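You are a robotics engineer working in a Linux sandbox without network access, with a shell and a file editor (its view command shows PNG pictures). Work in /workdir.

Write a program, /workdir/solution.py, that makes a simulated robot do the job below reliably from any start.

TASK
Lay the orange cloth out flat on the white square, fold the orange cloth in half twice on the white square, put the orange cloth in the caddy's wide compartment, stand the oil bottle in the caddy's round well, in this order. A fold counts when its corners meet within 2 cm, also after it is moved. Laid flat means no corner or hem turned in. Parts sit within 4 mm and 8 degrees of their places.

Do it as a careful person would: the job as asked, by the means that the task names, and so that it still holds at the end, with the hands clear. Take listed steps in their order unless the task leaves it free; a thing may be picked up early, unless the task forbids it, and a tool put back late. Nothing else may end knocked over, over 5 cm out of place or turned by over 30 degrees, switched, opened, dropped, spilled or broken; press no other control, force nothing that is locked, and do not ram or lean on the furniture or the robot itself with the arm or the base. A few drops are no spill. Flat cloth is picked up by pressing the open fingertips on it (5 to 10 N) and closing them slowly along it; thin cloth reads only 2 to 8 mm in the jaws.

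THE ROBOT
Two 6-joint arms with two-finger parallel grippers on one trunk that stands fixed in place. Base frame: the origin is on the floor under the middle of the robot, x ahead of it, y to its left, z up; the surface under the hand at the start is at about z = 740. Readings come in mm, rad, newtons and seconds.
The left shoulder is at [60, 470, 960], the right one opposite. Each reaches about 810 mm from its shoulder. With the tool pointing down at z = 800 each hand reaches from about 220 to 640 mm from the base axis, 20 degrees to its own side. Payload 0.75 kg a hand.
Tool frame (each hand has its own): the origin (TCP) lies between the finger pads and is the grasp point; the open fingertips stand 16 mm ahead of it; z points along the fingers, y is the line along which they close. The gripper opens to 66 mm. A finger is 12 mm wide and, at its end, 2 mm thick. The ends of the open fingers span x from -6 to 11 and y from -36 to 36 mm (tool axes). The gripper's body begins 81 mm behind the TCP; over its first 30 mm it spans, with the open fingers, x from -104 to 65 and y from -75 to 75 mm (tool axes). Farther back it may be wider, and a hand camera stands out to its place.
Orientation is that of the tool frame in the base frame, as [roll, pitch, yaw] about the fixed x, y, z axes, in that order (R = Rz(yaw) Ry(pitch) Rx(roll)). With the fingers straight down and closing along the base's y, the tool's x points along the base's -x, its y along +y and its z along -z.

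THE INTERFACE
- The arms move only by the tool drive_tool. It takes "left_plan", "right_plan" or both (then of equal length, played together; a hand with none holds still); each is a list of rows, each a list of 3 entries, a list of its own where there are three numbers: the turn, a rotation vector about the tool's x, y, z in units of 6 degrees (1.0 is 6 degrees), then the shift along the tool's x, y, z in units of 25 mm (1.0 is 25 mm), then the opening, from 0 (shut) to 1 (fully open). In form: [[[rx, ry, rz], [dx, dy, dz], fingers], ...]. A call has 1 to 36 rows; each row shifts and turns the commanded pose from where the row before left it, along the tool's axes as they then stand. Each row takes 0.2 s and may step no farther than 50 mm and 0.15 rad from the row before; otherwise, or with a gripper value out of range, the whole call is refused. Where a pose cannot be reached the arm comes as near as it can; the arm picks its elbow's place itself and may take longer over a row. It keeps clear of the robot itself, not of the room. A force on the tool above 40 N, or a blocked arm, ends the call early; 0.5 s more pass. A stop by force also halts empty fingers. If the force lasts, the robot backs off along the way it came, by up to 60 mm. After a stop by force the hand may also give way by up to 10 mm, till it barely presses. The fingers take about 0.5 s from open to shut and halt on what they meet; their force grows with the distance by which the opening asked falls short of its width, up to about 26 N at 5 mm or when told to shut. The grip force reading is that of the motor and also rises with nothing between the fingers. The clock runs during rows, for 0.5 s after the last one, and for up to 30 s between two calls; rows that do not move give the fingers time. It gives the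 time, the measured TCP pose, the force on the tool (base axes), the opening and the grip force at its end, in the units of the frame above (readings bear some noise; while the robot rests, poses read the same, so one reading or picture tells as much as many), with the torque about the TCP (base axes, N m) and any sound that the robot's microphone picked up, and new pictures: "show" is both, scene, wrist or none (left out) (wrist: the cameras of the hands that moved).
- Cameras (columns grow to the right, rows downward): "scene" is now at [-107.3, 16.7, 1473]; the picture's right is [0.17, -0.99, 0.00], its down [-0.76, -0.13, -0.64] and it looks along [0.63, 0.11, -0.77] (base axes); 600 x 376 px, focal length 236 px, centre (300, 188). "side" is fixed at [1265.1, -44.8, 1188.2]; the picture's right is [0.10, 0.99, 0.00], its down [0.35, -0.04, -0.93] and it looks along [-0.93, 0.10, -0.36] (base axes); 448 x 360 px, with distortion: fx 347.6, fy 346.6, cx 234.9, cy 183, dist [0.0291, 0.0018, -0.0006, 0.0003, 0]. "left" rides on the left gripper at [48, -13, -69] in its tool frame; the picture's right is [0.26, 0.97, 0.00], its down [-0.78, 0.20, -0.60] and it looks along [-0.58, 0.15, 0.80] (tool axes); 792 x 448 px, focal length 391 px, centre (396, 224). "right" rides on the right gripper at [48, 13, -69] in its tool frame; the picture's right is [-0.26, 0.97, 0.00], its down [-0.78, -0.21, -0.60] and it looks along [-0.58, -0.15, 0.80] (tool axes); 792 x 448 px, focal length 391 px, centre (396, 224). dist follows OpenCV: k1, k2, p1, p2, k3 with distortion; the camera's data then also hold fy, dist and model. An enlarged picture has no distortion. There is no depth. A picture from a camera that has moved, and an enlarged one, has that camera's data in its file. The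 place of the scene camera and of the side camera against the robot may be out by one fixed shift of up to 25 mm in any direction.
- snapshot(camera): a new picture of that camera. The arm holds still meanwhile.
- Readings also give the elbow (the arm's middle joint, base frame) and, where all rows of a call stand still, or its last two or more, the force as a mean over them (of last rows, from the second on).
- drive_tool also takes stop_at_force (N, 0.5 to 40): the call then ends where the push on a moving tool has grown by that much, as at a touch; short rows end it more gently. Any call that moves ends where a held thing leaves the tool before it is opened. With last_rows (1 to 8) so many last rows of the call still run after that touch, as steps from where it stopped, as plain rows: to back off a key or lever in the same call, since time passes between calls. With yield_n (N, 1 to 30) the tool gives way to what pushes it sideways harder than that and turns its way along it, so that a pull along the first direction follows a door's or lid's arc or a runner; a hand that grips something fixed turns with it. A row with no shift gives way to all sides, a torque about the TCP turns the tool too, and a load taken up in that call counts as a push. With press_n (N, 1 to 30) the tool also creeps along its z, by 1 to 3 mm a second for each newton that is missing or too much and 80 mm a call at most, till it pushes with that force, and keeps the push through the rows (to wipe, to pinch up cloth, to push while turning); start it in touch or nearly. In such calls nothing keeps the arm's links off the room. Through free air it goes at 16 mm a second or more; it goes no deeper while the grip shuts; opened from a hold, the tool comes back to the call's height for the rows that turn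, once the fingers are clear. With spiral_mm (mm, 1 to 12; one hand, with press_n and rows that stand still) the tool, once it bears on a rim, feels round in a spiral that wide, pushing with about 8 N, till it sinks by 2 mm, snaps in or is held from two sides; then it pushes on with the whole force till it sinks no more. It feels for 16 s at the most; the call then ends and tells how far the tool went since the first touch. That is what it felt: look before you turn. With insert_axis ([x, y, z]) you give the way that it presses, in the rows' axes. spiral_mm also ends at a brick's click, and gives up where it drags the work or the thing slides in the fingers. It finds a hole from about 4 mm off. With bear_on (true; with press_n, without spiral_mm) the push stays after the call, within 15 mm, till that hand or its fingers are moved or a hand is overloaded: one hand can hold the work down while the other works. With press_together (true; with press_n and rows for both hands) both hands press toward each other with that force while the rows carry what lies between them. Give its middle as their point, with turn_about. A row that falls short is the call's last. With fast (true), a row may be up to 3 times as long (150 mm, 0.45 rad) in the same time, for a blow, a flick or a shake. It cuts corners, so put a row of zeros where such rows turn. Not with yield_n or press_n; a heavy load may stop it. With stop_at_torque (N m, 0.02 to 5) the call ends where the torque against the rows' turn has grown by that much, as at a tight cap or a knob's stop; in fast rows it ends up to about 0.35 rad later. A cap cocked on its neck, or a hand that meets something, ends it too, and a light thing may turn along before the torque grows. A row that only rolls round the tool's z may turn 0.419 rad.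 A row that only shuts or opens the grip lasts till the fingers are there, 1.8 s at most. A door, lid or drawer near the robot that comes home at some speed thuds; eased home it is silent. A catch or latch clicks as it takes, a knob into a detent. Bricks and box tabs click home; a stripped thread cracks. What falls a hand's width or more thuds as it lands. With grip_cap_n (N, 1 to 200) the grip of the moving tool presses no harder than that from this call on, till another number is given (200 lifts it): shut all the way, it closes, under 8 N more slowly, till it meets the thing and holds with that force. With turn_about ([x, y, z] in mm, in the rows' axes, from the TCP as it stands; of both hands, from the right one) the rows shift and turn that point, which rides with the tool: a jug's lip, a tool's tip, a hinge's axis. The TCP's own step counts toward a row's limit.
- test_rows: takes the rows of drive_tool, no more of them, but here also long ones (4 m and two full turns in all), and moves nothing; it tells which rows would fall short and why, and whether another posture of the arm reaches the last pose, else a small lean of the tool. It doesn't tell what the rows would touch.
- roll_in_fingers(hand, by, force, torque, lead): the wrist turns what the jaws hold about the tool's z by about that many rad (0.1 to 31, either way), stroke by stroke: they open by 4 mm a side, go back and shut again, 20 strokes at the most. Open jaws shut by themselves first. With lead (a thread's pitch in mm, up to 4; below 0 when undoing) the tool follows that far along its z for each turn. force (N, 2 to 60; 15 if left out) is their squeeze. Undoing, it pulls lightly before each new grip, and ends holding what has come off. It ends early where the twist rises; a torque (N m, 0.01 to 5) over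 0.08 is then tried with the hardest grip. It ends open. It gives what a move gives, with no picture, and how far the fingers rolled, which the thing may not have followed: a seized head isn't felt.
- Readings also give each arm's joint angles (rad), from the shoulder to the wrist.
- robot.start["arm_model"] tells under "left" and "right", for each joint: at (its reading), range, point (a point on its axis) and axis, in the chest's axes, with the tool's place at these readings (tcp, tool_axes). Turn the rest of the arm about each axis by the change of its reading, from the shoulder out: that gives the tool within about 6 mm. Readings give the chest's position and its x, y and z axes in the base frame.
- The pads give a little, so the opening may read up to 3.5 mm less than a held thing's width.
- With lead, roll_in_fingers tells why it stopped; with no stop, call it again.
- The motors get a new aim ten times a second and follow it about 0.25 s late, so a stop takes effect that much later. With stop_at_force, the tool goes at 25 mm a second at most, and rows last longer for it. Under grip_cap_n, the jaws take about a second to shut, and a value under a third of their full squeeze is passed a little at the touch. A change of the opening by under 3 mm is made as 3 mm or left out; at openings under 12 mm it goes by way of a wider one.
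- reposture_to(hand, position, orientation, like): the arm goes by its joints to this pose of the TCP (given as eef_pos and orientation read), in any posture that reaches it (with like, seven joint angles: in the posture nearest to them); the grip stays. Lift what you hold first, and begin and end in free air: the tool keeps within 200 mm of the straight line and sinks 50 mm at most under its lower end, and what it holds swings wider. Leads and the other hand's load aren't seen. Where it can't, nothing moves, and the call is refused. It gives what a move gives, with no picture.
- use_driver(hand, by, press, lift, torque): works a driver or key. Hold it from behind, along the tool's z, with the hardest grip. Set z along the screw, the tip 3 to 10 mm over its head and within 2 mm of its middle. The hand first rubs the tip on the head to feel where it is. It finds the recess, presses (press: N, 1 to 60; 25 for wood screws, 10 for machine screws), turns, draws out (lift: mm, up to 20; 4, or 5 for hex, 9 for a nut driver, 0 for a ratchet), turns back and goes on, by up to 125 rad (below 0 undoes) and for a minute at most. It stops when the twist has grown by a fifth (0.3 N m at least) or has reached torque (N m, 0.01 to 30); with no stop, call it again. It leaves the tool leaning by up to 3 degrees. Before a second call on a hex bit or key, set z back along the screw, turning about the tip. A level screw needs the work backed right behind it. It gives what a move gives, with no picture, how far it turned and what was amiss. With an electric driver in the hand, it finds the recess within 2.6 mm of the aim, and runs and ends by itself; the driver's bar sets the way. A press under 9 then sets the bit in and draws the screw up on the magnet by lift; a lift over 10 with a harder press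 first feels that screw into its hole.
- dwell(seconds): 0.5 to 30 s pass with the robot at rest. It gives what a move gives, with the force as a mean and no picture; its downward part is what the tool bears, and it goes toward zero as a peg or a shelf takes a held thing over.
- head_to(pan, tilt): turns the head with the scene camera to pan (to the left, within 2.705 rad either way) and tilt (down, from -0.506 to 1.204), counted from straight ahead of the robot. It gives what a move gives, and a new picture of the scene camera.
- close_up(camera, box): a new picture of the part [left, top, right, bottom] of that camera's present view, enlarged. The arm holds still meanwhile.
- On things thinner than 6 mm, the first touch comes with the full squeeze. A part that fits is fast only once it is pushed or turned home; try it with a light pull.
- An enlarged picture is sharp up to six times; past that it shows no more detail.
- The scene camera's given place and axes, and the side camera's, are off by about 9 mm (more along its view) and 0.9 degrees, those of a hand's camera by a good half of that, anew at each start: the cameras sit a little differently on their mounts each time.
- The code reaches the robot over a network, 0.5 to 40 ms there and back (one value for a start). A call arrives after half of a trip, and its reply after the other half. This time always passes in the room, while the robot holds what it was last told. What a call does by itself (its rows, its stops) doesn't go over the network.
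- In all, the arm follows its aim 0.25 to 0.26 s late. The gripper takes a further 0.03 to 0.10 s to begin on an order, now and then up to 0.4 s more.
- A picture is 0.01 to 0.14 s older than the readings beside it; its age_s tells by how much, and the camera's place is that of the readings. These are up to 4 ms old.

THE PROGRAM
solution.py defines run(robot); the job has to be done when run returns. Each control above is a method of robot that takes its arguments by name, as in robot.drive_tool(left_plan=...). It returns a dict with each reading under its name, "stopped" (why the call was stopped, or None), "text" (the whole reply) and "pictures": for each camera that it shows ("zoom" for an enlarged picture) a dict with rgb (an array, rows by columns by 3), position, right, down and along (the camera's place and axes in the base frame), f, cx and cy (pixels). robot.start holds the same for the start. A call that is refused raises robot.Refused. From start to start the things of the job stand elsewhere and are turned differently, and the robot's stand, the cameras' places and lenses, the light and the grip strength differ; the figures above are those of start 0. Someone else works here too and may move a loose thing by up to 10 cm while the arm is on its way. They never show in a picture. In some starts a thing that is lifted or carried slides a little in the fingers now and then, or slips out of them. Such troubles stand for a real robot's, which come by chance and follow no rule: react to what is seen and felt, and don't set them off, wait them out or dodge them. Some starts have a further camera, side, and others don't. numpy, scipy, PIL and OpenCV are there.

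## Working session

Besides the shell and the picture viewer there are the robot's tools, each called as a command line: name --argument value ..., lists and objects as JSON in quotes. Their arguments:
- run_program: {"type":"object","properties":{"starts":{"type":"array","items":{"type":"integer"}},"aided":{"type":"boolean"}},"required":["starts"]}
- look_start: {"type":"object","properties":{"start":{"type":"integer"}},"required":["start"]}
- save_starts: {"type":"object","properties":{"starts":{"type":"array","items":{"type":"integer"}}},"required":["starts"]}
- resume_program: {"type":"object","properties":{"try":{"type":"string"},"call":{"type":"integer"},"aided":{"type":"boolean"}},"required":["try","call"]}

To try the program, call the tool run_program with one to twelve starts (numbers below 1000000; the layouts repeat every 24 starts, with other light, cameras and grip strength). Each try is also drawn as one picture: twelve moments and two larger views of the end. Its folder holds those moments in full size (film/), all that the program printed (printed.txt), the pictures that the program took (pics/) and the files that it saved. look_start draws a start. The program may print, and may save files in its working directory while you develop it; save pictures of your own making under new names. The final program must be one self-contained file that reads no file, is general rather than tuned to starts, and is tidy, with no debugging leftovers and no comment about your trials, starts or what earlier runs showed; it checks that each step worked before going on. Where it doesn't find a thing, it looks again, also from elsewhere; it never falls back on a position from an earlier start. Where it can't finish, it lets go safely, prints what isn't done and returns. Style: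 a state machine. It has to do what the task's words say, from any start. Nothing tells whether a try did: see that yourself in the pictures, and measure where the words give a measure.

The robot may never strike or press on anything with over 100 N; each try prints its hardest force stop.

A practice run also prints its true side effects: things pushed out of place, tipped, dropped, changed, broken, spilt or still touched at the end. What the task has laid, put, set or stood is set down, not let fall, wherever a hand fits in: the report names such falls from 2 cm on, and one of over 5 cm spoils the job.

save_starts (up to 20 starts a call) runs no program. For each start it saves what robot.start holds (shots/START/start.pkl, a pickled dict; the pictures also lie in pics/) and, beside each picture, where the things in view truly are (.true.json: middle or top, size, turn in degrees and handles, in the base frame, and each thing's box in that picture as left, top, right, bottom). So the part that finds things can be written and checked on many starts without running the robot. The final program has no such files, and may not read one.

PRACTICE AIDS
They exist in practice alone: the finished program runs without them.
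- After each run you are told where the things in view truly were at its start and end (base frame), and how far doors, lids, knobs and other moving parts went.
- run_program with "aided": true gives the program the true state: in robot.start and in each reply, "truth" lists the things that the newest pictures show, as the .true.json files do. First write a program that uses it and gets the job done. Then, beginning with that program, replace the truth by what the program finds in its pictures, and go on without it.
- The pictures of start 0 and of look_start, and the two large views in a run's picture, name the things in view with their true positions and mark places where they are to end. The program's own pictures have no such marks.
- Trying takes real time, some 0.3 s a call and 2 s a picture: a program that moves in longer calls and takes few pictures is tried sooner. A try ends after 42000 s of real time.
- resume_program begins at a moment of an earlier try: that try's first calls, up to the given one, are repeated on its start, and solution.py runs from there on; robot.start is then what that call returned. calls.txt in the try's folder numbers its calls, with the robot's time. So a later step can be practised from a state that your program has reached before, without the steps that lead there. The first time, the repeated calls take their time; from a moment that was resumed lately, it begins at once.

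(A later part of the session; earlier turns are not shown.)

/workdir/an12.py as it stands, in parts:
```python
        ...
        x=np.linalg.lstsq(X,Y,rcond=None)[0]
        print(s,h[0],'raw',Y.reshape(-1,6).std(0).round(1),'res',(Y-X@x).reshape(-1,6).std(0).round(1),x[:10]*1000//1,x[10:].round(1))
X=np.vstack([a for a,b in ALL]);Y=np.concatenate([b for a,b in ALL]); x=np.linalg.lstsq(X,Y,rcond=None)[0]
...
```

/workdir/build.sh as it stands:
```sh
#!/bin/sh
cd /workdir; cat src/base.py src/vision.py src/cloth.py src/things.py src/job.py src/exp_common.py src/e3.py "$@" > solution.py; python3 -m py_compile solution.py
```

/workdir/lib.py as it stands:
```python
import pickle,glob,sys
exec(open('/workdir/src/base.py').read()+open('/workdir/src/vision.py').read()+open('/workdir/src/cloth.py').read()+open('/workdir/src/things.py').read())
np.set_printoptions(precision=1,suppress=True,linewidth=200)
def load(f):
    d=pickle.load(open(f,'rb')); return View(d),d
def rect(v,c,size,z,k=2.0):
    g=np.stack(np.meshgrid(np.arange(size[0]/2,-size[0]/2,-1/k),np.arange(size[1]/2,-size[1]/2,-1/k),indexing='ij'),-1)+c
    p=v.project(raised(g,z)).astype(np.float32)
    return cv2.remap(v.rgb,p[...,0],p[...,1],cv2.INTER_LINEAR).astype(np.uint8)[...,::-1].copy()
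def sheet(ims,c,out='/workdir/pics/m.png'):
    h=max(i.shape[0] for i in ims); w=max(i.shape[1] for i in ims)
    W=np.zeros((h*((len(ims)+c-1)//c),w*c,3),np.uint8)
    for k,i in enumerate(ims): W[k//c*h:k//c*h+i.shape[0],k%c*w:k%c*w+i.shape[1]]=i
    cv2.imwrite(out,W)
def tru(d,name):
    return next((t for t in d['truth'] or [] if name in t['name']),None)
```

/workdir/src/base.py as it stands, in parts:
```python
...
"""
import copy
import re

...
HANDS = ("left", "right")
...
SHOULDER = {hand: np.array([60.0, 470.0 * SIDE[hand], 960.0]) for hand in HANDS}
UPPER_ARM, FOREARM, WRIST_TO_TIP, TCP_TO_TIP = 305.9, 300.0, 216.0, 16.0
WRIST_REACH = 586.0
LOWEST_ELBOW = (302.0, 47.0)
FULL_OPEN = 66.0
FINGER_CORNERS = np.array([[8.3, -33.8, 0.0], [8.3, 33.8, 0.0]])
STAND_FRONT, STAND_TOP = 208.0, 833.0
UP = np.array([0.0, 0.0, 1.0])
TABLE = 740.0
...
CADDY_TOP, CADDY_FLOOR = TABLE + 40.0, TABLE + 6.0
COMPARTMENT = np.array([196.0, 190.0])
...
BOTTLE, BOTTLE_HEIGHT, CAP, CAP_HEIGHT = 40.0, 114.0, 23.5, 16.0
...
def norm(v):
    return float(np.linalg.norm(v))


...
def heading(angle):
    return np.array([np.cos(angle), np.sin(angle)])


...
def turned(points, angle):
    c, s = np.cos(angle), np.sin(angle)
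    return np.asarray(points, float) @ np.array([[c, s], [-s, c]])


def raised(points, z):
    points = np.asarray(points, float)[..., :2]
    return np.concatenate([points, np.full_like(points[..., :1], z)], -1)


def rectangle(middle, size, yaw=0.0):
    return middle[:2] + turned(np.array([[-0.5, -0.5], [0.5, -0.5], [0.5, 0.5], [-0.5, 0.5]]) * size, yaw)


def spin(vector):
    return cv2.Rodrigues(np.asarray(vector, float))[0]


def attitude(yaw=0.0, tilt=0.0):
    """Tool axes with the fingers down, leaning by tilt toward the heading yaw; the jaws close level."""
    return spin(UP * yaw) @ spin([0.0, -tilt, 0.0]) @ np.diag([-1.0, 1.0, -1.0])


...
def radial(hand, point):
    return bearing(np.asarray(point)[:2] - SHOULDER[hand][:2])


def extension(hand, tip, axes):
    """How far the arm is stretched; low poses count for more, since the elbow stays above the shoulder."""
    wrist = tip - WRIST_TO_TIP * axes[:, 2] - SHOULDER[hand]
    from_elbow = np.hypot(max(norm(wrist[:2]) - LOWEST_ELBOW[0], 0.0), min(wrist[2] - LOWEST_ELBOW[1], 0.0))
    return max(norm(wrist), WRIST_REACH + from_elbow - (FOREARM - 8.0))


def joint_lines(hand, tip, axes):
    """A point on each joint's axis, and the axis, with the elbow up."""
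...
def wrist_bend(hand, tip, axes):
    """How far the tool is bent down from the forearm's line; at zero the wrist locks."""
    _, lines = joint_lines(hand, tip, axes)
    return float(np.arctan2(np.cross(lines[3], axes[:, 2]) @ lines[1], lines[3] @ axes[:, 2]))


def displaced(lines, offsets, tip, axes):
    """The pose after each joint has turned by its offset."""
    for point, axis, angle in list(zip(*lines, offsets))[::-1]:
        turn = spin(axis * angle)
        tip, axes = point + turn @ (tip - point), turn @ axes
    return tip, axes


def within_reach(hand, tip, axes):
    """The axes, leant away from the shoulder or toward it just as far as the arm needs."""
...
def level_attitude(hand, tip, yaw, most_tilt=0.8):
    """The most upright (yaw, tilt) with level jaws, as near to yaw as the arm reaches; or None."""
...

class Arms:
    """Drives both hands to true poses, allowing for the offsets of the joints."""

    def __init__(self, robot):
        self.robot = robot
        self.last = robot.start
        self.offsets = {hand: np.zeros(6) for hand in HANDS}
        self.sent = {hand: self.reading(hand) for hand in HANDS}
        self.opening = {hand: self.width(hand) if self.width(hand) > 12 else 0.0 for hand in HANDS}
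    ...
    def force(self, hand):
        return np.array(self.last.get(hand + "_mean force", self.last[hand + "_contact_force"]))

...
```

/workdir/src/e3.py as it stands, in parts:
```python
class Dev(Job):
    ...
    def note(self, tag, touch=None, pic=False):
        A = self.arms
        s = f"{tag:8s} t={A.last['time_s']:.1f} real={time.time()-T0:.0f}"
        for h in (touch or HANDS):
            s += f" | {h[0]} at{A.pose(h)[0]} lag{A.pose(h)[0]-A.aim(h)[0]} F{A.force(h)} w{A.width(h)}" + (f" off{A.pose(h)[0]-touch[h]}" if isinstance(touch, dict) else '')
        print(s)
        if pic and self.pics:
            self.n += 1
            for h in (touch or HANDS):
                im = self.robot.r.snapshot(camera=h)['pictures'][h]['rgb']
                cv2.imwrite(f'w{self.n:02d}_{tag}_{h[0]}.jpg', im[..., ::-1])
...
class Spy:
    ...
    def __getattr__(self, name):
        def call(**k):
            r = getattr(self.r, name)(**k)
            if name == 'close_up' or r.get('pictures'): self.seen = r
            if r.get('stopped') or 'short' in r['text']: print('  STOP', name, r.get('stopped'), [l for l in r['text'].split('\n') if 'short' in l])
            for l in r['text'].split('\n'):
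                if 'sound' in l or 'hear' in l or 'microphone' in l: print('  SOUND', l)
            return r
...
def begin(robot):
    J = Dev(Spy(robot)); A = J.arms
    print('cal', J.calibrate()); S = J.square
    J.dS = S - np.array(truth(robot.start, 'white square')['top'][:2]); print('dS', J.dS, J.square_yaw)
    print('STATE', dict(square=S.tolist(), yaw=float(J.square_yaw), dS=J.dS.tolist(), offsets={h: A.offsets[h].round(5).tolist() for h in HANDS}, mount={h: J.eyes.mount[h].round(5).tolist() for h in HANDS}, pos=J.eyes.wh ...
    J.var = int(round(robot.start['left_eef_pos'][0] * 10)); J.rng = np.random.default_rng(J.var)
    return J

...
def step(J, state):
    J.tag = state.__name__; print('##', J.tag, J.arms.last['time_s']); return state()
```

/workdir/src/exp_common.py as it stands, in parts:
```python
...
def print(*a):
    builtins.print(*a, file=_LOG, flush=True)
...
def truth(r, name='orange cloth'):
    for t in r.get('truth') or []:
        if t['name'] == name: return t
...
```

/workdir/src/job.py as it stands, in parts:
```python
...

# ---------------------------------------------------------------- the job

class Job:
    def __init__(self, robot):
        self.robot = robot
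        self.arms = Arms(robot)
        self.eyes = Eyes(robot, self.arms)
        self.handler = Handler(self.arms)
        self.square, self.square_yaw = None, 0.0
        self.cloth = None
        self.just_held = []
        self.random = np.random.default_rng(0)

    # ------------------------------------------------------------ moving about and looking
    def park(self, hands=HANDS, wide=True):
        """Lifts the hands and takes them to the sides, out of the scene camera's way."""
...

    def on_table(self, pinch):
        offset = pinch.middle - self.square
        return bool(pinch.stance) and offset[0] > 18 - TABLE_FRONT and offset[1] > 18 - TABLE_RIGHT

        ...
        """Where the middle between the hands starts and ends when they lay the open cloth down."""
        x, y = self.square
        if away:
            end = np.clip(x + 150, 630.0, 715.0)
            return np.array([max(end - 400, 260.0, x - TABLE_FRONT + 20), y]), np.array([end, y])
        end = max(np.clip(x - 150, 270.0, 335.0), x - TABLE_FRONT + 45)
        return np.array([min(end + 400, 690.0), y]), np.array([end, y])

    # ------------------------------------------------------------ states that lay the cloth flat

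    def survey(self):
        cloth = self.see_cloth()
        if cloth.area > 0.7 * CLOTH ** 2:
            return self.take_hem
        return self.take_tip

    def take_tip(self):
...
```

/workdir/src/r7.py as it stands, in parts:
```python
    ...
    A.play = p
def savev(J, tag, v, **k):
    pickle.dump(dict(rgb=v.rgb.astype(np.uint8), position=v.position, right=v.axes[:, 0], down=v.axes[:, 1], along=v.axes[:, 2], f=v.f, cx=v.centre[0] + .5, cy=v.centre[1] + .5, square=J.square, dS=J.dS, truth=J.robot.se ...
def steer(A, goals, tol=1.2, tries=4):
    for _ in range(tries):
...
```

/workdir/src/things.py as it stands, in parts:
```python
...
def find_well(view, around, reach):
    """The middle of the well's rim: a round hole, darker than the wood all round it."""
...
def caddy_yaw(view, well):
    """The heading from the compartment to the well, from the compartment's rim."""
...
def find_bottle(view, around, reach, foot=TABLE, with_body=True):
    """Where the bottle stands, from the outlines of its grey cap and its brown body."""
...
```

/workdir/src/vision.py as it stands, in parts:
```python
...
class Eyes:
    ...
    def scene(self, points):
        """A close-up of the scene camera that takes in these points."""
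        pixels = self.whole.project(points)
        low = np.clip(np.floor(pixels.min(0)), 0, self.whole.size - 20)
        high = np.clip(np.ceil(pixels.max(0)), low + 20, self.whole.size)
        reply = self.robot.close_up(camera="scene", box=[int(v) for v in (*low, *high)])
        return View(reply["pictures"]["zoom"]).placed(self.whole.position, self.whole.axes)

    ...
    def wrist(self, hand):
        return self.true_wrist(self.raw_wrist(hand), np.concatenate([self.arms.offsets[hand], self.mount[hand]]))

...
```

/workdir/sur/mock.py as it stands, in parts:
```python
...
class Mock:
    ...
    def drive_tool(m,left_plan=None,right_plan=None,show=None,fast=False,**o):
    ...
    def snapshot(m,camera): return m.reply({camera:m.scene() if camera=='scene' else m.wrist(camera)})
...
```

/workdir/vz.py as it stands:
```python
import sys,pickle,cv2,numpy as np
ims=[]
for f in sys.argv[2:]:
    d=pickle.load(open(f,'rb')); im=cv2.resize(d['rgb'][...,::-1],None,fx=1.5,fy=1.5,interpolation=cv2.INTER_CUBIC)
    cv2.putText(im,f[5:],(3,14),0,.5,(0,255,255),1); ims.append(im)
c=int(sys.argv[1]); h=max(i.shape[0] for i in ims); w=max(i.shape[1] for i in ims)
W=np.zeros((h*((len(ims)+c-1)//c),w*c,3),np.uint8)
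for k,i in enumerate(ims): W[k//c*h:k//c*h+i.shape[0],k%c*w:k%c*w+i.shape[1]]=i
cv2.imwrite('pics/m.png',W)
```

View /workdir/pics/m.png

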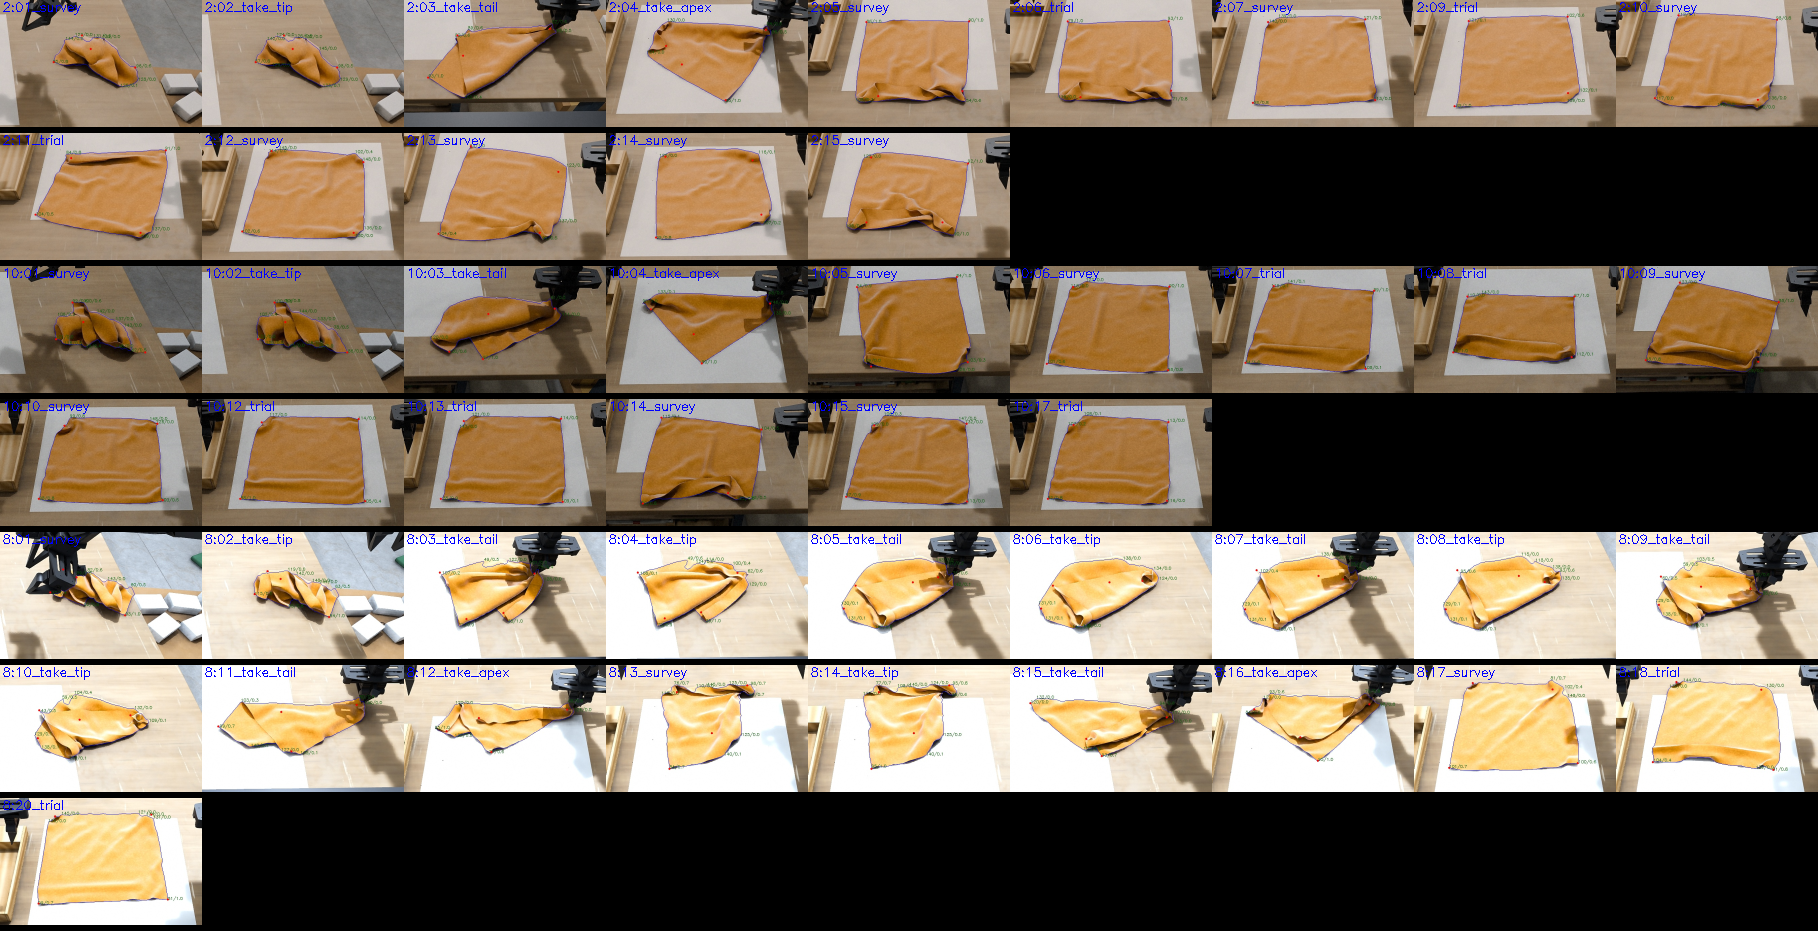

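```bash
cd /workdir; sed -i 's/x\[:10\]\*1000\/\/1/(x[:10]*1000).round(1)/g' an12.py; python3 an12.py | cut -c1-220; cat src/r8.py; cat runs/012_start11/log.txt | tail -22 | cut -c1-260; ls runs/012_start11
```

```text
0 l raw [2.4 1.5 7.9 1.  2.4 0.8] res [1.  1.2 1.7 0.4 0.8 0.5] [-1.3 -9.6 -6.1 -3.1 -2.6 -3.3 16.4 18.   7.8 -2.7] [ 0.6  0.2 -0.5]
0 r raw [2.2 1.4 7.9 1.1 2.6 0.7] res [0.9 1.  1.7 0.5 0.8 0.5] [ -1.8  -0.4  -5.1  -2.5  -2.2  -2.7  21.   11.8 -21.5 -12.8] [-0.   0.3  0.3]
2 l raw [2.2 1.3 9.1 1.1 2.7 0.8] res [1.  0.9 1.4 0.4 0.8 0.5] [-1.3 -3.6 -4.6 -4.1 -2.5 -3.5 20.9 10.5 19.3 -9.7] [0.  0.6 0.5]
2 r raw [2.4 1.5 7.7 1.1 2.2 0.9] res [1.2 0.9 1.7 0.5 0.9 0.6] [ -1.7   1.5  -5.4  -3.   -2.6  -3.1  20.8  13.9 -67.9 -14. ] [-0.2  0.7  0.6]
10 l raw [2.3 1.4 8.8 1.  2.3 0.9] res [1.  1.1 1.2 0.4 0.8 0.5] [-1.4 -3.5 -6.5 -3.6 -2.1 -4.2 19.3 12.5 -8.2 -9.3] [0.1 0.6 0.1]
10 r raw [2.2 1.4 7.9 1.2 2.4 0.7] res [1.1 0.9 1.7 0.6 0.7 0.5] [ -1.2  -3.4  -7.1  -2.7  -3.4  -2.4  21.3  11.3 -29.6 -10.1] [-0.2  0.5 -0.4]
13 l raw [2.3 1.6 9.  1.1 2.5 0.8] res [1.  0.9 1.3 0.5 0.8 0.5] [ -2.7  -0.5  -6.7  -4.   -2.8  -2.8  18.2  15.2  26.6 -12.3] [ 0.5  0.2 -0.1]
13 r raw [2.  1.5 8.2 1.1 2.4 0.8] res [0.8 1.  1.8 0.5 0.8 0.6] [ -1.7  -0.7  -5.1  -2.6  -3.5  -2.9  21.9  12.8  -7.1 -12.3] [-0.1  0.5  0.5]
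21 l raw [2.2 1.3 8.5 1.  2.6 0.9] res [1.1 1.1 1.9 0.6 0.8 0.6] [-1.  -8.4 -4.4 -4.8 -2.8 -3.8 20.2 11.5 -1.3 -4.2] [-0.1  0.1  0.1]
21 r raw [2.5 1.2 8.2 1.3 2.6 0.8] res [1.1 0.9 1.4 0.5 0.6 0.6] [ -1.2  -1.2  -6.6  -1.5  -4.   -2.8  21.4  13.5 -30.3 -12.3] [0.5 0.1 0.6]
11 l raw [2.5 1.3 8.9 1.  2.7 0.8] res [1.2 1.  1.4 0.5 0.7 0.5] [-1.4 -6.2 -5.4 -3.5 -3.  -3.4 21.3 12.5 10.4 -6.6] [0.  0.9 0.6]
11 r raw [2.2 2.2 8.1 1.1 2.4 0.8] res [0.9 1.6 2.2 0.6 0.9 0.5] [ -1.9   1.7  -7.8  -3.   -3.4  -2.8  18.5  16.7 -35.3 -15. ] [ 0.5  1.  -0.3]
all res [1.1 1.1 1.8 0.6 0.8 0.6] [ -1.5  -3.3  -5.9  -3.2  -2.8  -3.1  20.2  12.9 -12.6  -9.7] [0.1 0.5 0.2]
[-0.2 -0.1  0.3  0.3  0.1  0.3] [1.  1.2 2.1 0.4 0.8 0.5]
[ 0.1 -0.1  0.1 -0.   0.1  0.1] [0.8 1.  1.8 0.5 0.7 0.5]
[0.1 0.  0.4 0.4 0.1 0.3] [0.9 1.  1.5 0.5 0.9 0.5]
[ 0.   0.3  0.3  0.  -0.1  0.1] [1.1 0.9 1.9 0.6 0.8 0.7]
[ 0.1  0.1  0.5  0.3 -0.2  0.3] [1.1 1.1 1.2 0.4 0.8 0.5]
[-0.   0.  -0.9  0.1  0.1  0.1] [1.1 1.  1.7 0.6 0.7 0.5]
[-0.  -0.1  0.3  0.4  0.1  0.4] [1.  1.  1.4 0.6 0.8 0.6]
[-0.2 -0.  -0.5 -0.1  0.2  0.1] [0.8 1.  1.9 0.5 0.8 0.6]
[-0.1 -0.5  0.2  0.3  0.   0.3] [1.1 1.2 2.1 0.6 0.8 0.6]
[ 0.4 -0.4 -0.3 -0.1 -0.1 -0. ] [1.1 1.  1.5 0.5 0.7 0.6]
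[-0.2  0.4 -0.2  0.4  0.3  0.3] [1.1 1.  1.5 0.5 0.8 0.5]
[ 0.1  0.4 -0.3 -0.1  0.   0.1] [1.1 1.7 2.3 0.6 0.9 0.6]
JL = []
def logplay(A):
    play = A.play
    def p(tracks, **o):
        r = play(tracks, **o)
        JL.append(dict(t=A.last['time_s'], ok=r, moved=list(tracks), tag=getattr(A, 'tag', ''), tracks={h: [(a, b) for a, b, c in t] for h, t in tracks.items()}, **{h: dict(sent=A.sent[h], read=A.reading(h), F=np.array(A.last[h + '_contact_force']), T=np.array(A.last[h + '_wrist_torque']), q=A.last[h + '_joint angles']) for h in HANDS}))
        return r
    A.play = p
def run(robot):
    J = Dev(Spy(robot)); logplay(J.arms); A = J.arms
    for h in HANDS:
        A.last = robot.reposture_to(hand=h, position=robot.start[h + '_eef_pos'], orientation=robot.start[h + '_orientation'], like=robot.start[h + '_joint angles'])
        print(A.last['text'].split('\n')[:2], A.last['time_s']); J.note('sync')
    g = np.random.default_rng(1); A.tag = 'id'
    for k in range(9):
        P = {}
        for h in HANDS:
            r = [330, 420, 500, 570, 630, 690, 600, 450, 670][k]; tip = raised(SHOULDER[h][:2] + r * heading(-SIDE[h] * g.uniform(.2, .5)), g.uniform(880, 900) if k < 6 else 1020)
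            P[h] = (tip, attitude(radial(h, tip) + g.uniform(-.6, .6), .1))
        A.move({h: [P[h]] for h in HANDS})
        for j in range(4):
            A.move({h: [(P[h][0] + 22 * unit(g.normal(size=3)), spin(.05 * g.normal(size=3)) @ P[h][1])] for h in HANDS}, speed=[200, 60][j % 2])
        A.rest(HANDS, 3)
    pickle.dump(JL, open('joints.pkl', 'wb'))
  STOP drive_tool stopped in row 1 (right hand): the force on the tool passed its limit at 40 N (the readings are from after the stop); the commanded pose is now the measured one []
shut     t=35.1 real=91 | l at[332.6  99.2 739. ] lag[0. 0. 0.] F[-4.6  6.5 15.5] w12.8 off[ 0.1  0.5 -1.5] | r at[ 336.3 -184.9  739.6] lag[0. 0. 0.] F[-6.2 -7.4 25.8] w25.4 off[ 3.8 -7.6 -0.9]
scene [101.4 330.1] [-38.6 511.3] (array([-137.5,  183. ,  797. ]), 0)
tilt 0.2
wrist well [102.7 329.1]
wrist cap [-34.1 512.4] (array([-137.5,  183. ,  797. ]), 0)
   steer {'left': array([ 0. ,  3.1, -2.6])}
   steer {'left': array([-1.1,  1.8, -0.5])}
grip     t=50.8 real=141 | l at[466.5 421.2 798.5] lag[ 0.4 -4.7  1.6] F[ 0.6 -0.1  3.4] w37.4
off -1.2103015283604939 58.51908495683995
  STOP drive_tool stopped in row 6 (left hand): the held thing left the tool; the commanded pose is now the measured one []
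   steer {'left': array([-4.2, -0.5, -5.9])}
   steer {'left': array([-0.1, -2.4,  5.2])}
   steer {'left': array([ 2.3, -2.8,  6.4])}
   steer {'left': array([ 0.1,  0.8, -2.9])}
HOVER (array([-131.5,  167. ,  797. ]), 0) [ 0.7 -1.   9.9]
time_s: 70.9

spiral   t=70.9 real=187 | l at[605.8 234.9 769.6] lag[  1.9   0.  -77.4] F[-0.5  0.2  3.4] w0.0 off[  2.6  -2.4 -68.9]
IN (array([-131.5,  167. ,  797. ]), 0) [  2.6  -2.4 -68.9]
['time_s: 70.9', 'left_orientation: [3.14, 0.19, 2.796]', 'left_contact_force: [-1.9, 0.3, 2.4]', 'left_mean force: [-0.5, 0.18, 3.42]', 'left_wrist_torque: [0.03, 0.19, 0.02]', 'left_grip_width: 0.0', 'left_grip_force: 24.1', 'left_elbow: [311.1, 362.1, 1098.
END (array([-131.5,  167. ,  797. ]), 0) 78.1
b_cap.pkl
b_end.pkl
b_hover.pkl
b_in.pkl
b_scene.pkl
b_well.pkl
calls.txt
film
film.png
joints.pkl
log.txt
pics
printed.txt
solution.py
```

```bash
cd /workdir; python3 vz.py 3 runs/012_start0/b_scene.pkl runs/012_start0/b_well.pkl runs/012_start0/b_hover.pkl runs/012_start11/b_hover.pkl runs/012_start12/b_hover.pkl runs/012_start10/b_end.pkl; python3 -c "
import cv2; i=cv2.imread('/workdir/pics/m.png'); cv2.imwrite('/workdir/pics/m.png',cv2.resize(i,None,fx=.5,fy=.5,interpolation=cv2.INTER_AREA))"
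```

```text
(no output)
```

View /workdir/pics/m.png

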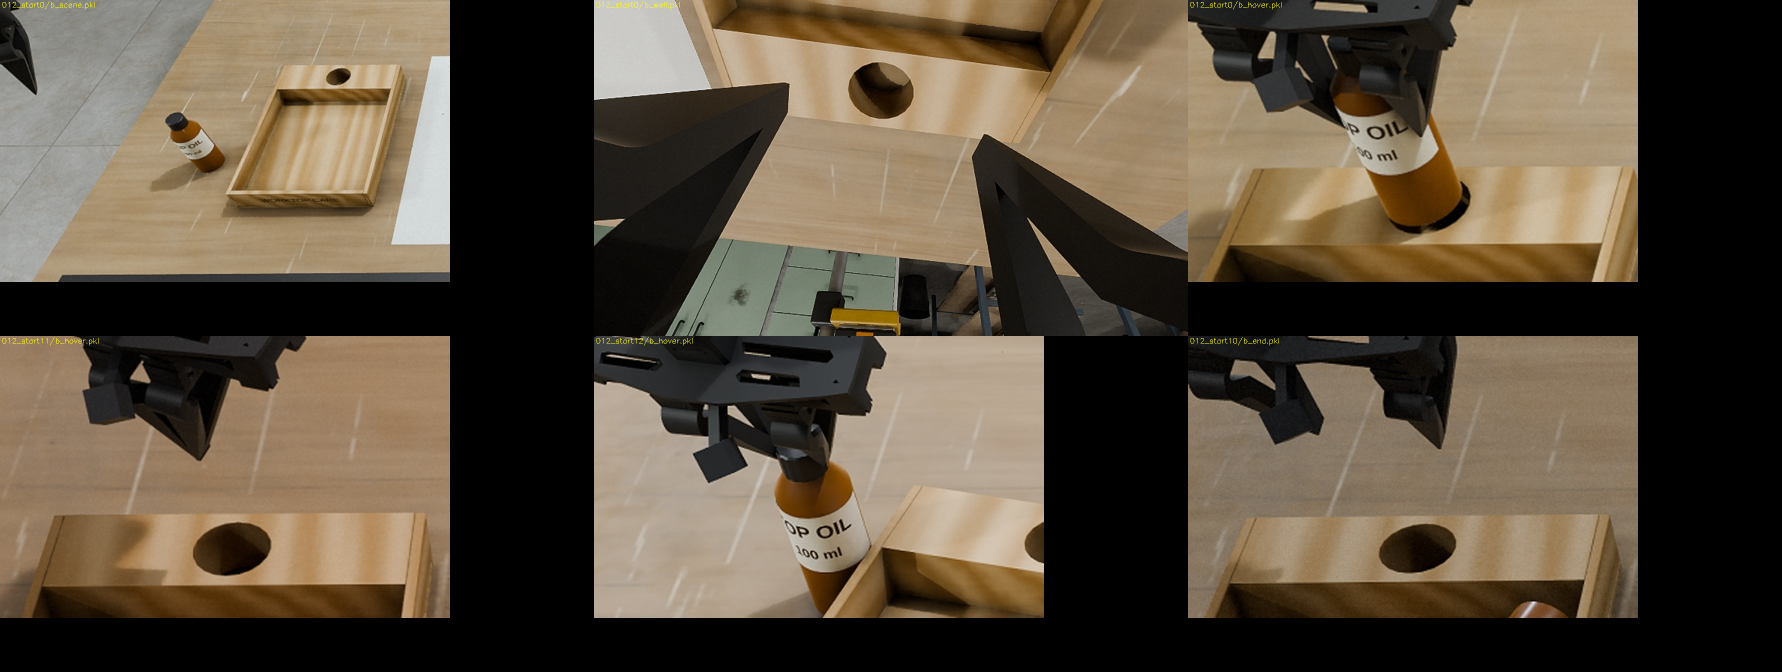

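```bash
cd /workdir; mkdir -p old; cp -r src old/src_ctx3; python3 - <<'P'
s=open('src/base.py').read()
i=s.index('class Arms:')
s=s[:i]+'''def joint_turns(lines, before, after):
    """How far each joint turns on a short way between two poses."""
    effect = np.array([np.append(np.cross(axis, after[0] - point), 200 * axis) for point, axis in zip(*lines)]).T
    change = np.append(after[0] - before[0], 200 * Rotation.from_matrix(after[1] @ before[1].T).as_rotvec())
    return np.linalg.solve(effect.T @ effect + 25 * np.eye(6), effect.T @ change)


def joint_lag(lines, tip, axes, trend):
    """How far each joint rests from its command, by weight and by friction against its trend (-1 to 1)."""
    load = np.array([axis @ np.cross(tip - 120 * axes[:, 2] - point, -UP) for point, axis in zip(*lines)]) / 500
    return SAG * load - trend * (FRICTION + LOADED_FRICTION * load)


class Arms:
    """Drives both hands to true poses, allowing for the joints' offsets, sag and friction."""

    def __init__(self, robot):
        self.robot = robot
        self.last = robot.start
        self.offsets = {hand: np.zeros(6) for hand in HANDS}
        self.trend = {hand: np.zeros(6) for hand in HANDS}
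        self.opening = {hand: self.width(hand) if self.width(hand) > 12 else 0.0 for hand in HANDS}
        self.sent, self.aims = {}, {}
        for hand in HANDS:
            self.take_over(hand)

    def take_over(self, hand):
        """Rows are relative to the robot's own command; this makes that command known."""
        self.sent[hand], self.aims[hand] = self.reading(hand), self.pose(hand)
        try:
            self.last = self.robot.reposture_to(hand=hand, position=self.last[hand + "_eef_pos"],
                                                orientation=self.last[hand + "_orientation"],
                                                like=self.last[hand + "_joint angles"])
        except self.robot.Refused:
            pass

    def reading(self, hand):
        axes = Rotation.from_euler("xyz", self.last[hand + "_orientation"]).as_matrix()
        return np.array(self.last[hand + "_eef_pos"]) + TCP_TO_TIP * axes[:, 2], axes

    def pose(self, hand):
        reading = self.reading(hand)
        return displaced(joint_lines(hand, *reading), self.offsets[hand], *reading)

    def aim(self, hand):
        return self.aims[hand]

    def miss(self, hand):
        return self.pose(hand)[0] - self.aims[hand][0]

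    def width(self, hand):
        return self.last[hand + "_grip_width"]

    def rows(self, hand, track):
        """The rows for a track, the command and trend that they end with, and whether they fell behind."""
        rows, behind = [], False
        (tip, axes), before, trend = self.sent[hand], self.aims[hand], self.trend[hand]
        for *wanted, opening in track:
            lines = joint_lines(hand, *wanted)
            trend = np.clip(trend + joint_turns(lines, before, wanted) / REVERSAL, -1, 1)
            new_tip, new_axes = displaced(lines, -self.offsets[hand] - joint_lag(lines, *wanted, trend), *wanted)
            shift = axes.T @ (new_tip - TCP_TO_TIP * new_axes[:, 2] - tip + TCP_TO_TIP * axes[:, 2])
            turn = Rotation.from_matrix(axes.T @ new_axes).as_rotvec()
            behind = norm(shift) > 50.0 or norm(turn) > 0.152
            shift = shift * min(1.0, 49.5 / (norm(shift) + 1e-9)) * (norm(shift) > 0.02)
            turn = turn * min(1.0, 0.148 / (norm(turn) + 1e-9)) * (norm(turn) > 1e-4)
            rows.append([(np.degrees(turn) / 6).tolist(), (shift / 25).tolist(),
                         float(np.clip(opening / FULL_OPEN, 0, 1))])
            new_axes = axes @ spin(turn)
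            tip, axes = tip + axes @ shift + TCP_TO_TIP * (new_axes[:, 2] - axes[:, 2]), new_axes
            before = wanted
        return rows, (tip, axes), trend, behind

    def play(self, tracks, through_slips=True, **options):
        """Plays a (tip, axes, opening) for each row and hand. False if something cut it short.

        Thin cloth that settles in the jaws reads like a slip, so the caller checks whether it is really gone.
        """
        count = len(next(iter(tracks.values())))
        first, spare = 0, 3
        while first < count:
            plans = {hand: self.rows(hand, track[first:first + 36]) for hand, track in tracks.items()}
            if spare and count - first < 36 and any(plan[3] for plan in plans.values()):
                tracks = {hand: track + track[-1:] for hand, track in tracks.items()}
                count, spare = count + 1, spare - 1
                continue
            self.last = self.robot.drive_tool(**{hand + "_plan": plans[hand][0] for hand in plans}, **options)
            stopped = self.last["stopped"] or ""
            cut = bool(stopped) or "out of reach" in self.last["text"]
            for hand, (rows, end, trend, _) in plans.items():
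                self.opening[hand] = rows[-1][2] * FULL_OPEN
                if cut:
                    self.sent[hand], self.aims[hand] = self.reading(hand), self.pose(hand)
                else:
                    self.sent[hand], self.trend[hand] = end, trend
                    self.aims[hand] = tracks[hand][first + len(rows) - 1][:2]
            slip = re.search(r"row (\\d+).*left the tool", stopped)
            if cut and not (slip and through_slips):
                return False
            first += int(slip.group(1)) if slip else 36
        return True

    def move(self, paths, speed=220.0, **options):
        """Moves hands together through equally many waypoints (tip, axes, opening); None keeps a value."""
        now = {hand: (*self.aim(hand), self.opening[hand]) for hand in paths}
        tracks = {hand: [] for hand in paths}
        for points in zip(*paths.values()):
            goals, turns, count = {}, {}, 1.0
            for hand, point in zip(paths, points):
                tip, axes, opening = (old if new is None else new
                                      for old, new in zip(now[hand], (*point, None, None)))
                goals[hand] = (tip, within_reach(hand, tip, axes), opening)
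                turns[hand] = Rotation.from_matrix(now[hand][1].T @ goals[hand][1]).as_rotvec()
                count = max(count, norm(tip - now[hand][0]) / (0.2 * speed), norm(turns[hand]) / 0.135)
            for share in np.linspace(0, 1, int(np.ceil(count - 1e-6)) + 1)[1:]:
                for hand in paths:
                    tip = now[hand][0] + share * (goals[hand][0] - now[hand][0])
                    axes = within_reach(hand, tip, now[hand][1] @ spin(share * turns[hand]))
                    opening = goals[hand][2]
                    if opening > 12:
                        opening = max(12.0, now[hand][2] + share * (opening - now[hand][2]))
                    tracks[hand].append((tip, axes, opening))
            now = goals
        return self.play(tracks, **options)

    def rest(self, hands, rows=1, **options):
        return self.play({hand: [(*self.aim(hand), self.opening[hand])] * rows for hand in hands}, **options)
'''
s=s.replace('''FULL_OPEN = 66.0
''','''FRICTION = np.array([1.5, 3.3, 5.9, 3.2, 2.8, 3.1]) / 1000
LOADED_FRICTION = np.array([0.0, 9.7, 0.0, 0.0, 0.0, 0.0]) / 1000
SAG = np.array([0.0, 20.2, 12.9, 0.0, 0.0, 0.0]) / 1000
REVERSAL = np.array([1.0, 3.0, 3.0, 3.0, 3.0, 3.0]) / 1000
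FULL_OPEN = 66.0
''')
open('src/base.py','w').write(s)
P
grep -rh "short\|reach" runs/0*/log.txt | grep -v "^Q" | cut -c1-260 | sort | uniq -c | sort -rn | head -8; python3 - <<'P'
import pickle
d=pickle.load(open('/workdir/runs/012_start0/b_scene.pkl','rb'))
for t in d['truth']: print(t)
P
```

```text
      3   STOP drive_tool None ['right hand out of reach, approached as far as the arm can: row 15 (row 15: joint 2 at its end (1 is at the shoulder); short by 15.0 mm and 0.087 rad)']
      3   STOP drive_tool None ['right hand out of reach, approached as far as the arm can: row 1 (row 1: joint 2 at its end (1 is at the shoulder); short by 27.0 mm and 0.14 rad)']
      2   STOP drive_tool None ['right hand out of reach, approached as far as the arm can: row 19 (row 19: joint 2 at its end (1 is at the shoulder); short by 9.0 mm and 0.035 rad)']
      2   STOP drive_tool None ['right hand out of reach, approached as far as the arm can: row 1 (row 1: the arm is stretched; short by 20.0 mm and 0.0 rad)']
      2   STOP drive_tool None ['right hand out of reach, approached as far as the arm can: row 1 (row 1: joint 2 at its end (1 is at the shoulder); short by 26.0 mm and 0.14 rad)']
      2   STOP drive_tool None ['right hand out of reach, approached as far as the arm can: row 1 (row 1: joint 2 at its end (1 is at the shoulder); short by 25.0 mm and 0.14 rad)']
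      2   STOP drive_tool None ['right hand out of reach, approached as far as the arm can: row 1 (row 1: joint 2 at its end (1 is at the shoulder); short by 23.0 mm and 0.14 rad)']
      2   STOP drive_tool None ['left hand out of reach, approached as far as the arm can: row 1 (row 1: joint 2 at its end (1 is at the shoulder); short by 10.0 mm and 0.017 rad)']
{'name': 'orange cloth', 'centre': [434.0, -340.0, 761.0], 'corners': [[334.0, -350.0, 742.0], [384.0, -446.0, 742.0], [504.0, -318.0, 761.0], [456.0, -250.0, 741.0]], 'top_z': 795.0, 'own_corners': [[487.0, -353.0, 741.0], [456.0, -250.0, 741.0], [454.0, -362.0, 773.0], [384.0, -446.0, 742.0]], 'lies_open': 0.22}
{'name': 'white square', 'top': [450.0, 60.0, 740.0], 'size': [380.0, 380.0], 'yaw': -90.0}
{'name': "caddy's wide compartment", 'top': [425.0, 390.0, 746.0], 'size': [190.0, 196.0], 'yaw': -90.0}
{'name': 'brown oil bottle', 'centre': [402.0, 564.0, 797.0], 'size': [40.0, 40.0, 114.0], 'yaw': -81.0, 'tilt': 0, 'foot_top_z': [740.0, 854.0]}
{'name': 'wooden care caddy', 'centre': [450.0, 390.0, 760.0], 'size': [204.0, 260.0, 40.0], 'yaw': -90.0, 'tilt': 0, 'foot_top_z': [740.0, 780.0]}
```

```bash
cd /workdir; python3 - <<'P'
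from lib import *
for S in ((400,10),(450,60),(500,10),(500,110),(500,-90),(550,60),(600,10),(650,10)):
  S=np.array(S,float)
  for nm,P,zs in (('well',S+[101.5,330],(806,840,862)),('bot',S+[-30,500],(800,890))):
    o=[]
    for z in zs:
        ok=[t for t in np.arange(-.6,1.1,.02) if extension('left',raised(P,z),attitude(radial('left',P),t))<=WRIST_REACH and wrist_bend('left',raised(P,z),attitude(radial('left',P),t))>=.3]
        o.append('%.2f..%.2f'%(min(ok),max(ok)) if ok else 'none')
    print(S,nm,int(norm(P-SHOULDER['left'][:2])),o)
P
```

```text
[400.  10.] well 460 ['-0.60..0.44', '-0.60..0.50', '-0.58..0.54']
[400.  10.] bot 312 ['-0.60..0.28', '-0.60..0.56']
[450.  60.] well 497 ['-0.40..0.48', '-0.38..0.54', '-0.36..0.58']
[450.  60.] bot 371 ['-0.60..0.34', '-0.60..0.56']
[500.  10.] well 556 ['-0.12..0.56', '-0.08..0.60', '-0.06..0.64']
[500.  10.] bot 411 ['-0.60..0.38', '-0.60..0.58']
[500. 110.] well 542 ['-0.18..0.54', '-0.16..0.60', '-0.14..0.62']
[500. 110.] bot 433 ['-0.60..0.40', '-0.60..0.58']
[500. -90.] well 588 ['0.04..0.60', '0.06..0.66', '0.08..0.68']
[500. -90.] bot 414 ['-0.60..0.38', '-0.60..0.58']
[550.  60.] well 596 ['0.08..0.62', '0.10..0.66', '0.12..0.70']
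[550.  60.] bot 468 ['-0.56..0.44', '-0.50..0.62']
[600.  10.] well 654 ['0.34..0.70', '0.36..0.74', '0.38..0.78']
[600.  10.] bot 511 ['-0.34..0.50', '-0.26..0.64']
[650.  10.] well 703 ['0.58..0.80', '0.60..0.84', '0.62..0.86']
[650.  10.] bot 561 ['-0.10..0.56', '-0.02..0.70']
```

```bash
cd /workdir; python3 - <<'P'
s=open('src/base.py').read()
s=s.replace('''                if cut:
                    self.sent[hand], self.aims[hand] = self.reading(hand), self.pose(hand)
                else:''','''                if stopped:
                    self.sent[hand], self.aims[hand] = self.reading(hand), self.pose(hand)
                elif cut:
                    self.take_over(hand)
                else:''')
open('src/base.py','w').write(s)
P
cat > src/job_bottle.py <<'P'

    # ------------------------------------------------------------ states that stand the bottle in the well

    def look_down(self, place, back, z, tilt):
        """The left hand's picture from just above a place."""
        yaw = radial("left", place)
        spot, tip = place - back * heading(yaw), self.arms.aim("left")[0]
        height = max(z, TABLE + BOTTLE_HEIGHT + 45)
        self.arms.move({"left": [(raised(tip, max(tip[2], height)),),
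                                 (raised(spot, height), attitude(yaw, tilt), FULL_OPEN), (raised(spot, z),)]})
        self.arms.rest(["left"], show="wrist")
        return self.eyes.wrist("left")

    def see_bottle(self, view):
        """The bottle's foot, wherever it stands upright; or None."""
        for floor, around, reach in ((CADDY_FLOOR, self.well, 5), (TABLE, self.square + [40, 480], 220),
                                     (CADDY_TOP, self.well, 110)):
            place = find_bottle(view, around, reach, floor)
            if place is not None:
                return raised(place, floor)
        return None

    def take_bottle(self):
        self.step_aside()
        view = self.see_caddy()
        foot = self.see_bottle(view) if self.well is not None else None
        if foot is None:
            return self.look_elsewhere(self.take_bottle)
        if foot[2] == CADDY_FLOOR:
            return None
        yaw = radial("left", self.well)
        stance = level_attitude("left", raised(self.well + 12 * heading(yaw), 870), yaw)
        tilt = max(0.18, stance[1] if stance else 0.6)
        well = find_well(self.look_down(self.well, 38, CADDY_TOP + 78, tilt), self.well, 25)
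        if well is None:
            return self.take_bottle
        place = find_bottle(self.look_down(foot[:2], 12, foot[2] + BOTTLE_HEIGHT + 34, tilt), foot[:2], 40, foot[2], False)
        if place is None:
            return self.take_bottle
        outward = raised(heading(radial("left", place)), 0.0)
        grip = raised(place, foot[2] + 60) + 2 * outward
        self.arms.move({"left": [(grip + 45 * UP - 8 * outward,), (grip,), (None, None, 46.0), (None, None, 0.0), (None,)]},
                       speed=120)
        tip, axes = self.arms.pose("left")
        self.grip = BottleGrip(axes.T @ (raised(place, foot[2]) - tip) * [1, 0, 1], tilt, well - self.well)
        return self.carry_bottle if self.holds_bottle() else self.leave_bottle

    def holds_bottle(self):
        return abs(self.arms.width("left") - BOTTLE + 2) < 4

    def move_bottle(self, feet, speed):
        """Takes the held bottle's foot through (place, lean) pairs. True if it is still in the jaws."""
        path = [self.grip.pose(foot, lean) for foot, lean in feet]
        return self.arms.move({"left": path}, speed=speed, through_slips=False) and self.holds_bottle()

    def carry_bottle(self):
        """Low round the caddy to the side of the well, then up and over it."""
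        foot = self.grip.foot(*self.arms.pose("left"))
        local = turned(foot[:2] - self.well, -self.caddy_yaw)
        low = max(foot[2], TABLE) + 14
        side = self.well + turned([-10.0, np.sign(local[1]) * (COMPARTMENT[1] / 2 + 55)], self.caddy_yaw)
        if abs(local[1]) < COMPARTMENT[1] / 2 + 25:
            side = foot[:2]
        if not self.move_bottle([(raised(foot, low), 0.0), (raised(side, low), 0.0)], 140):
            return self.leave_bottle
        before = self.well
        self.see_caddy()
        if self.well is None or norm(self.well - before) < 2.5:
            self.well = before
        over = raised(self.well + self.grip.well_error, CADDY_TOP + 18)
        if not self.move_bottle([(raised(side, over[2]), 0.0), (over, 0.0)], 120):
            return self.leave_bottle
        return self.insert_bottle

    def insert_bottle(self):
        """The leaning bottle dips its edge into the well, which centres it; then it is righted and lowered."""
        rim = raised(self.well + self.grip.well_error, CADDY_TOP)
        outward = raised(heading(radial("left", rim)), 0.0)

        def dipped(lean, depth, beyond):
            return rim + beyond * outward + (BOTTLE / 2 * np.sin(lean) - depth) * UP, lean

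        self.note('hover')
        if not self.move_bottle([dipped(0.3, -6.0, 3.0)], 60):
            return self.leave_bottle
        rim = rim - np.clip(self.arms.miss("left"), -3, 3)
        self.note('lean')
        self.move_bottle([dipped(0.3, 5.0, 2.0), dipped(0.3, 7.0, -1.0)], 20)
        self.note('dip')
        self.move_bottle([dipped(lean, depth, -2.0) for lean, depth in ((0.24, 7.5), (0.18, 8.0), (0.12, 9.0), (0.06, 10.0))]
                         + [dipped(0.0, 11.0, 0.0)], 20)
        self.note('right')
        if self.arms.miss("left")[2] < 6:
            self.move_bottle([dipped(0.0, CADDY_TOP - CADDY_FLOOR + 1.0, 0.0)], 35)
        self.note('down')
        if self.holds_bottle() and self.grip.foot(*self.arms.pose("left"))[2] > CADDY_TOP - 12 and self.spend("insertion"):
            self.move_bottle([dipped(0.0, -14.0, 0.0)], 60)
            self.grip.well_error = self.grip.well_error + turned([2.5, 0.0], 2.4 * self.spent["insertion"])
            return self.insert_bottle
        return self.leave_bottle

    def leave_bottle(self):
        """Sets down what is still held where it is, opens the hand and lifts it clear."""
        arms = self.arms
        if arms.width("left") > 15 and self.grip.foot(*arms.pose("left"))[2] > CADDY_FLOOR + 4:
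            arms.move({"left": [(raised(arms.aim("left")[0], TABLE + 56),)]}, speed=25, stop_at_force=12)
        tip, axes = arms.pose("left")
        arms.move({"left": [(tip, axes), (None, None, 48.0), (None, None, FULL_OPEN), (None,)]})
        arms.move({"left": [(tip - 45 * axes[:, 2],), (raised(tip - 45 * axes[:, 2], tip[2] + 110),)]}, speed=120)
        return self.take_bottle
P
cat > src/grip.py <<'P'


class BottleGrip:
    """Where the bottle's foot is in the tool frame, and how the hand's camera corrects the well's place."""

    def __init__(self, offset, tilt, well_error):
        self.offset, self.tilt, self.well_error = offset, tilt, well_error

    def foot(self, tip, axes):
        return tip + axes @ self.offset

    def pose(self, foot, lean):
        axes = attitude(radial("left", foot), self.tilt + lean)
        return foot - axes @ self.offset, axes
P
python3 - <<'P'
s=open('/workdir/src/job.py').read()
i=s.index('# ---------------------------------------------------------------- the job')
j=s.index('    # ------------------------------------------------------------ states that lay the cloth flat')
open('/workdir/src/handling.py','w').write(s[:i].rstrip()+'\n')
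h='\n\n'+s[i:j].rstrip()+'\n'
h=h.replace('''        self.cloth = None
''','''        self.cloth = None
        self.well, self.caddy_yaw, self.grip = None, 0.0, None
        self.spent = collections.Counter()
''')
h=h.replace('''    def on_table(self''','''    def spend(self, what, most=4):
        self.spent[what] += 1
        return self.spent[what] <= most

    def step_aside(self):
        """Takes the left hand out of the view of the caddy and the bottle."""
        tip, axes = self.arms.aim("left")
        self.arms.move({"left": [(raised(tip, max(tip[2], 930.0)), axes), (np.array([290.0, 610.0, 1030.0]), attitude(0.5))]}, speed=240)

    def look_elsewhere(self, state):
        return state if self.spend('look', 1) else None

    def see_caddy(self):
        """Finds the well and the caddy's heading; a well that the bottle hides keeps its last place."""
        view = self.eyes.scene(raised(rectangle(self.square + [20, 420], (520, 560)), CADDY_TOP))
        well = find_well(view, self.square + [100, 330], 140)
        if well is not None:
            self.well, self.caddy_yaw = well, caddy_yaw(view, well)
        return view

    def on_table(self''')
open('/workdir/src/job_look.py','w').write(h)
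open('/workdir/src/job_flat.py','w').write('\n'+s[j:])
b=open('/workdir/src/base.py').read().replace('import copy\n','import collections\nimport copy\n'); open('/workdir/src/base.py','w').write(b)
e=open('/workdir/src/e3.py').read()
e=e.replace(''' F{A.force(h)} w{A.width(h)}"''',''' F{np.array(A.last[h + '_contact_force'])} w{A.width(h)}"''')
e+='''def savev(J, tag, v, **k):
    pickle.dump(dict(rgb=v.rgb.astype(np.uint8), position=v.position, right=v.axes[:, 0], down=v.axes[:, 1], along=v.axes[:, 2], f=v.f, cx=v.centre[0] + .5, cy=v.centre[1] + .5, square=J.square, dS=J.dS, truth=J.robot.seen.get('truth'), hands={h: (*J.arms.pose(h), J.arms.width(h)) for h in HANDS}, **k), open(f'{tag}.pkl', 'wb'))
'''
e=e.replace("'short' in r['text']","'out of reach' in r['text']").replace("if 'short' in l","if 'out of reach' in l")
open('/workdir/src/e3.py','w').write(e)
P
git -C /workdir status >/dev/null 2>&1; mv src/job.py old/job_ctx3.py
cat > build.sh <<'P'
#!/bin/sh
cd /workdir; cat src/base.py src/vision.py src/cloth.py src/things.py src/handling.py src/grip.py src/job_look.py src/job_flat.py src/job_fold.py src/job_bottle.py src/exp_common.py src/e3.py "$@" > solution.py; python3 -m py_compile solution.py
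P
touch src/job_fold.py
cat > src/r9.py <<'P'
def run(robot):
    J = begin(robot); A = J.arms; J.park(['right'])
    k = [0]
    def note(tag, *a):
        k[0] += 1
        v = J.eyes.scene(np.vstack([raised(rectangle(J.well, 110), 780), raised(rectangle(J.well, 60), 890)])); savev(J, f'b{k[0]:02d}_{tag}', v)
        b, c = truth(J.robot.seen, 'brown oil bottle'), truth(J.robot.seen, 'wooden care caddy')
        rel = b and c and np.array(b['centre']) - np.array(c['centre']) - [101.5, 0, 0]
        print(f"{tag:6s} t={A.last['time_s']:.1f} miss{A.miss('left')} F{np.array(A.last['left_contact_force'])} w{A.width('left')} foot{J.grip.foot(*A.pose('left')) - raised(J.well + J.grip.well_error, 780)} true{rel} {b and b['tilt']} caddy{c and np.array(c['centre'])[:2] + J.dS - J.square} {c and c['yaw']}")
        if tag in ('hover', 'down'): cv2.imwrite(f'w{k[0]:02d}_{tag}.jpg', J.robot.r.snapshot(camera='left')['pictures']['left']['rgb'][..., ::-1])
    J.note = note
    state = J.take_bottle; n = 0
    while state and n < 14:
        n += 1; was = state; state = step(J, state)
        if was == J.take_bottle and state == J.carry_bottle:
            print('grip', J.grip.offset, J.grip.tilt, J.grip.well_error, A.miss('left'), A.width('left'))
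            cv2.imwrite(f'w{k[0]:02d}_grip.jpg', J.robot.r.snapshot(camera='left')['pictures']['left']['rgb'][..., ::-1])
    print('END', state, A.last['time_s']); note('end'); savev(J, 'b_final', J.see_caddy())
P
./build.sh src/r9.py; python3 -m pyflakes solution.py 2>/dev/null | head
```

```text
(no output)
```

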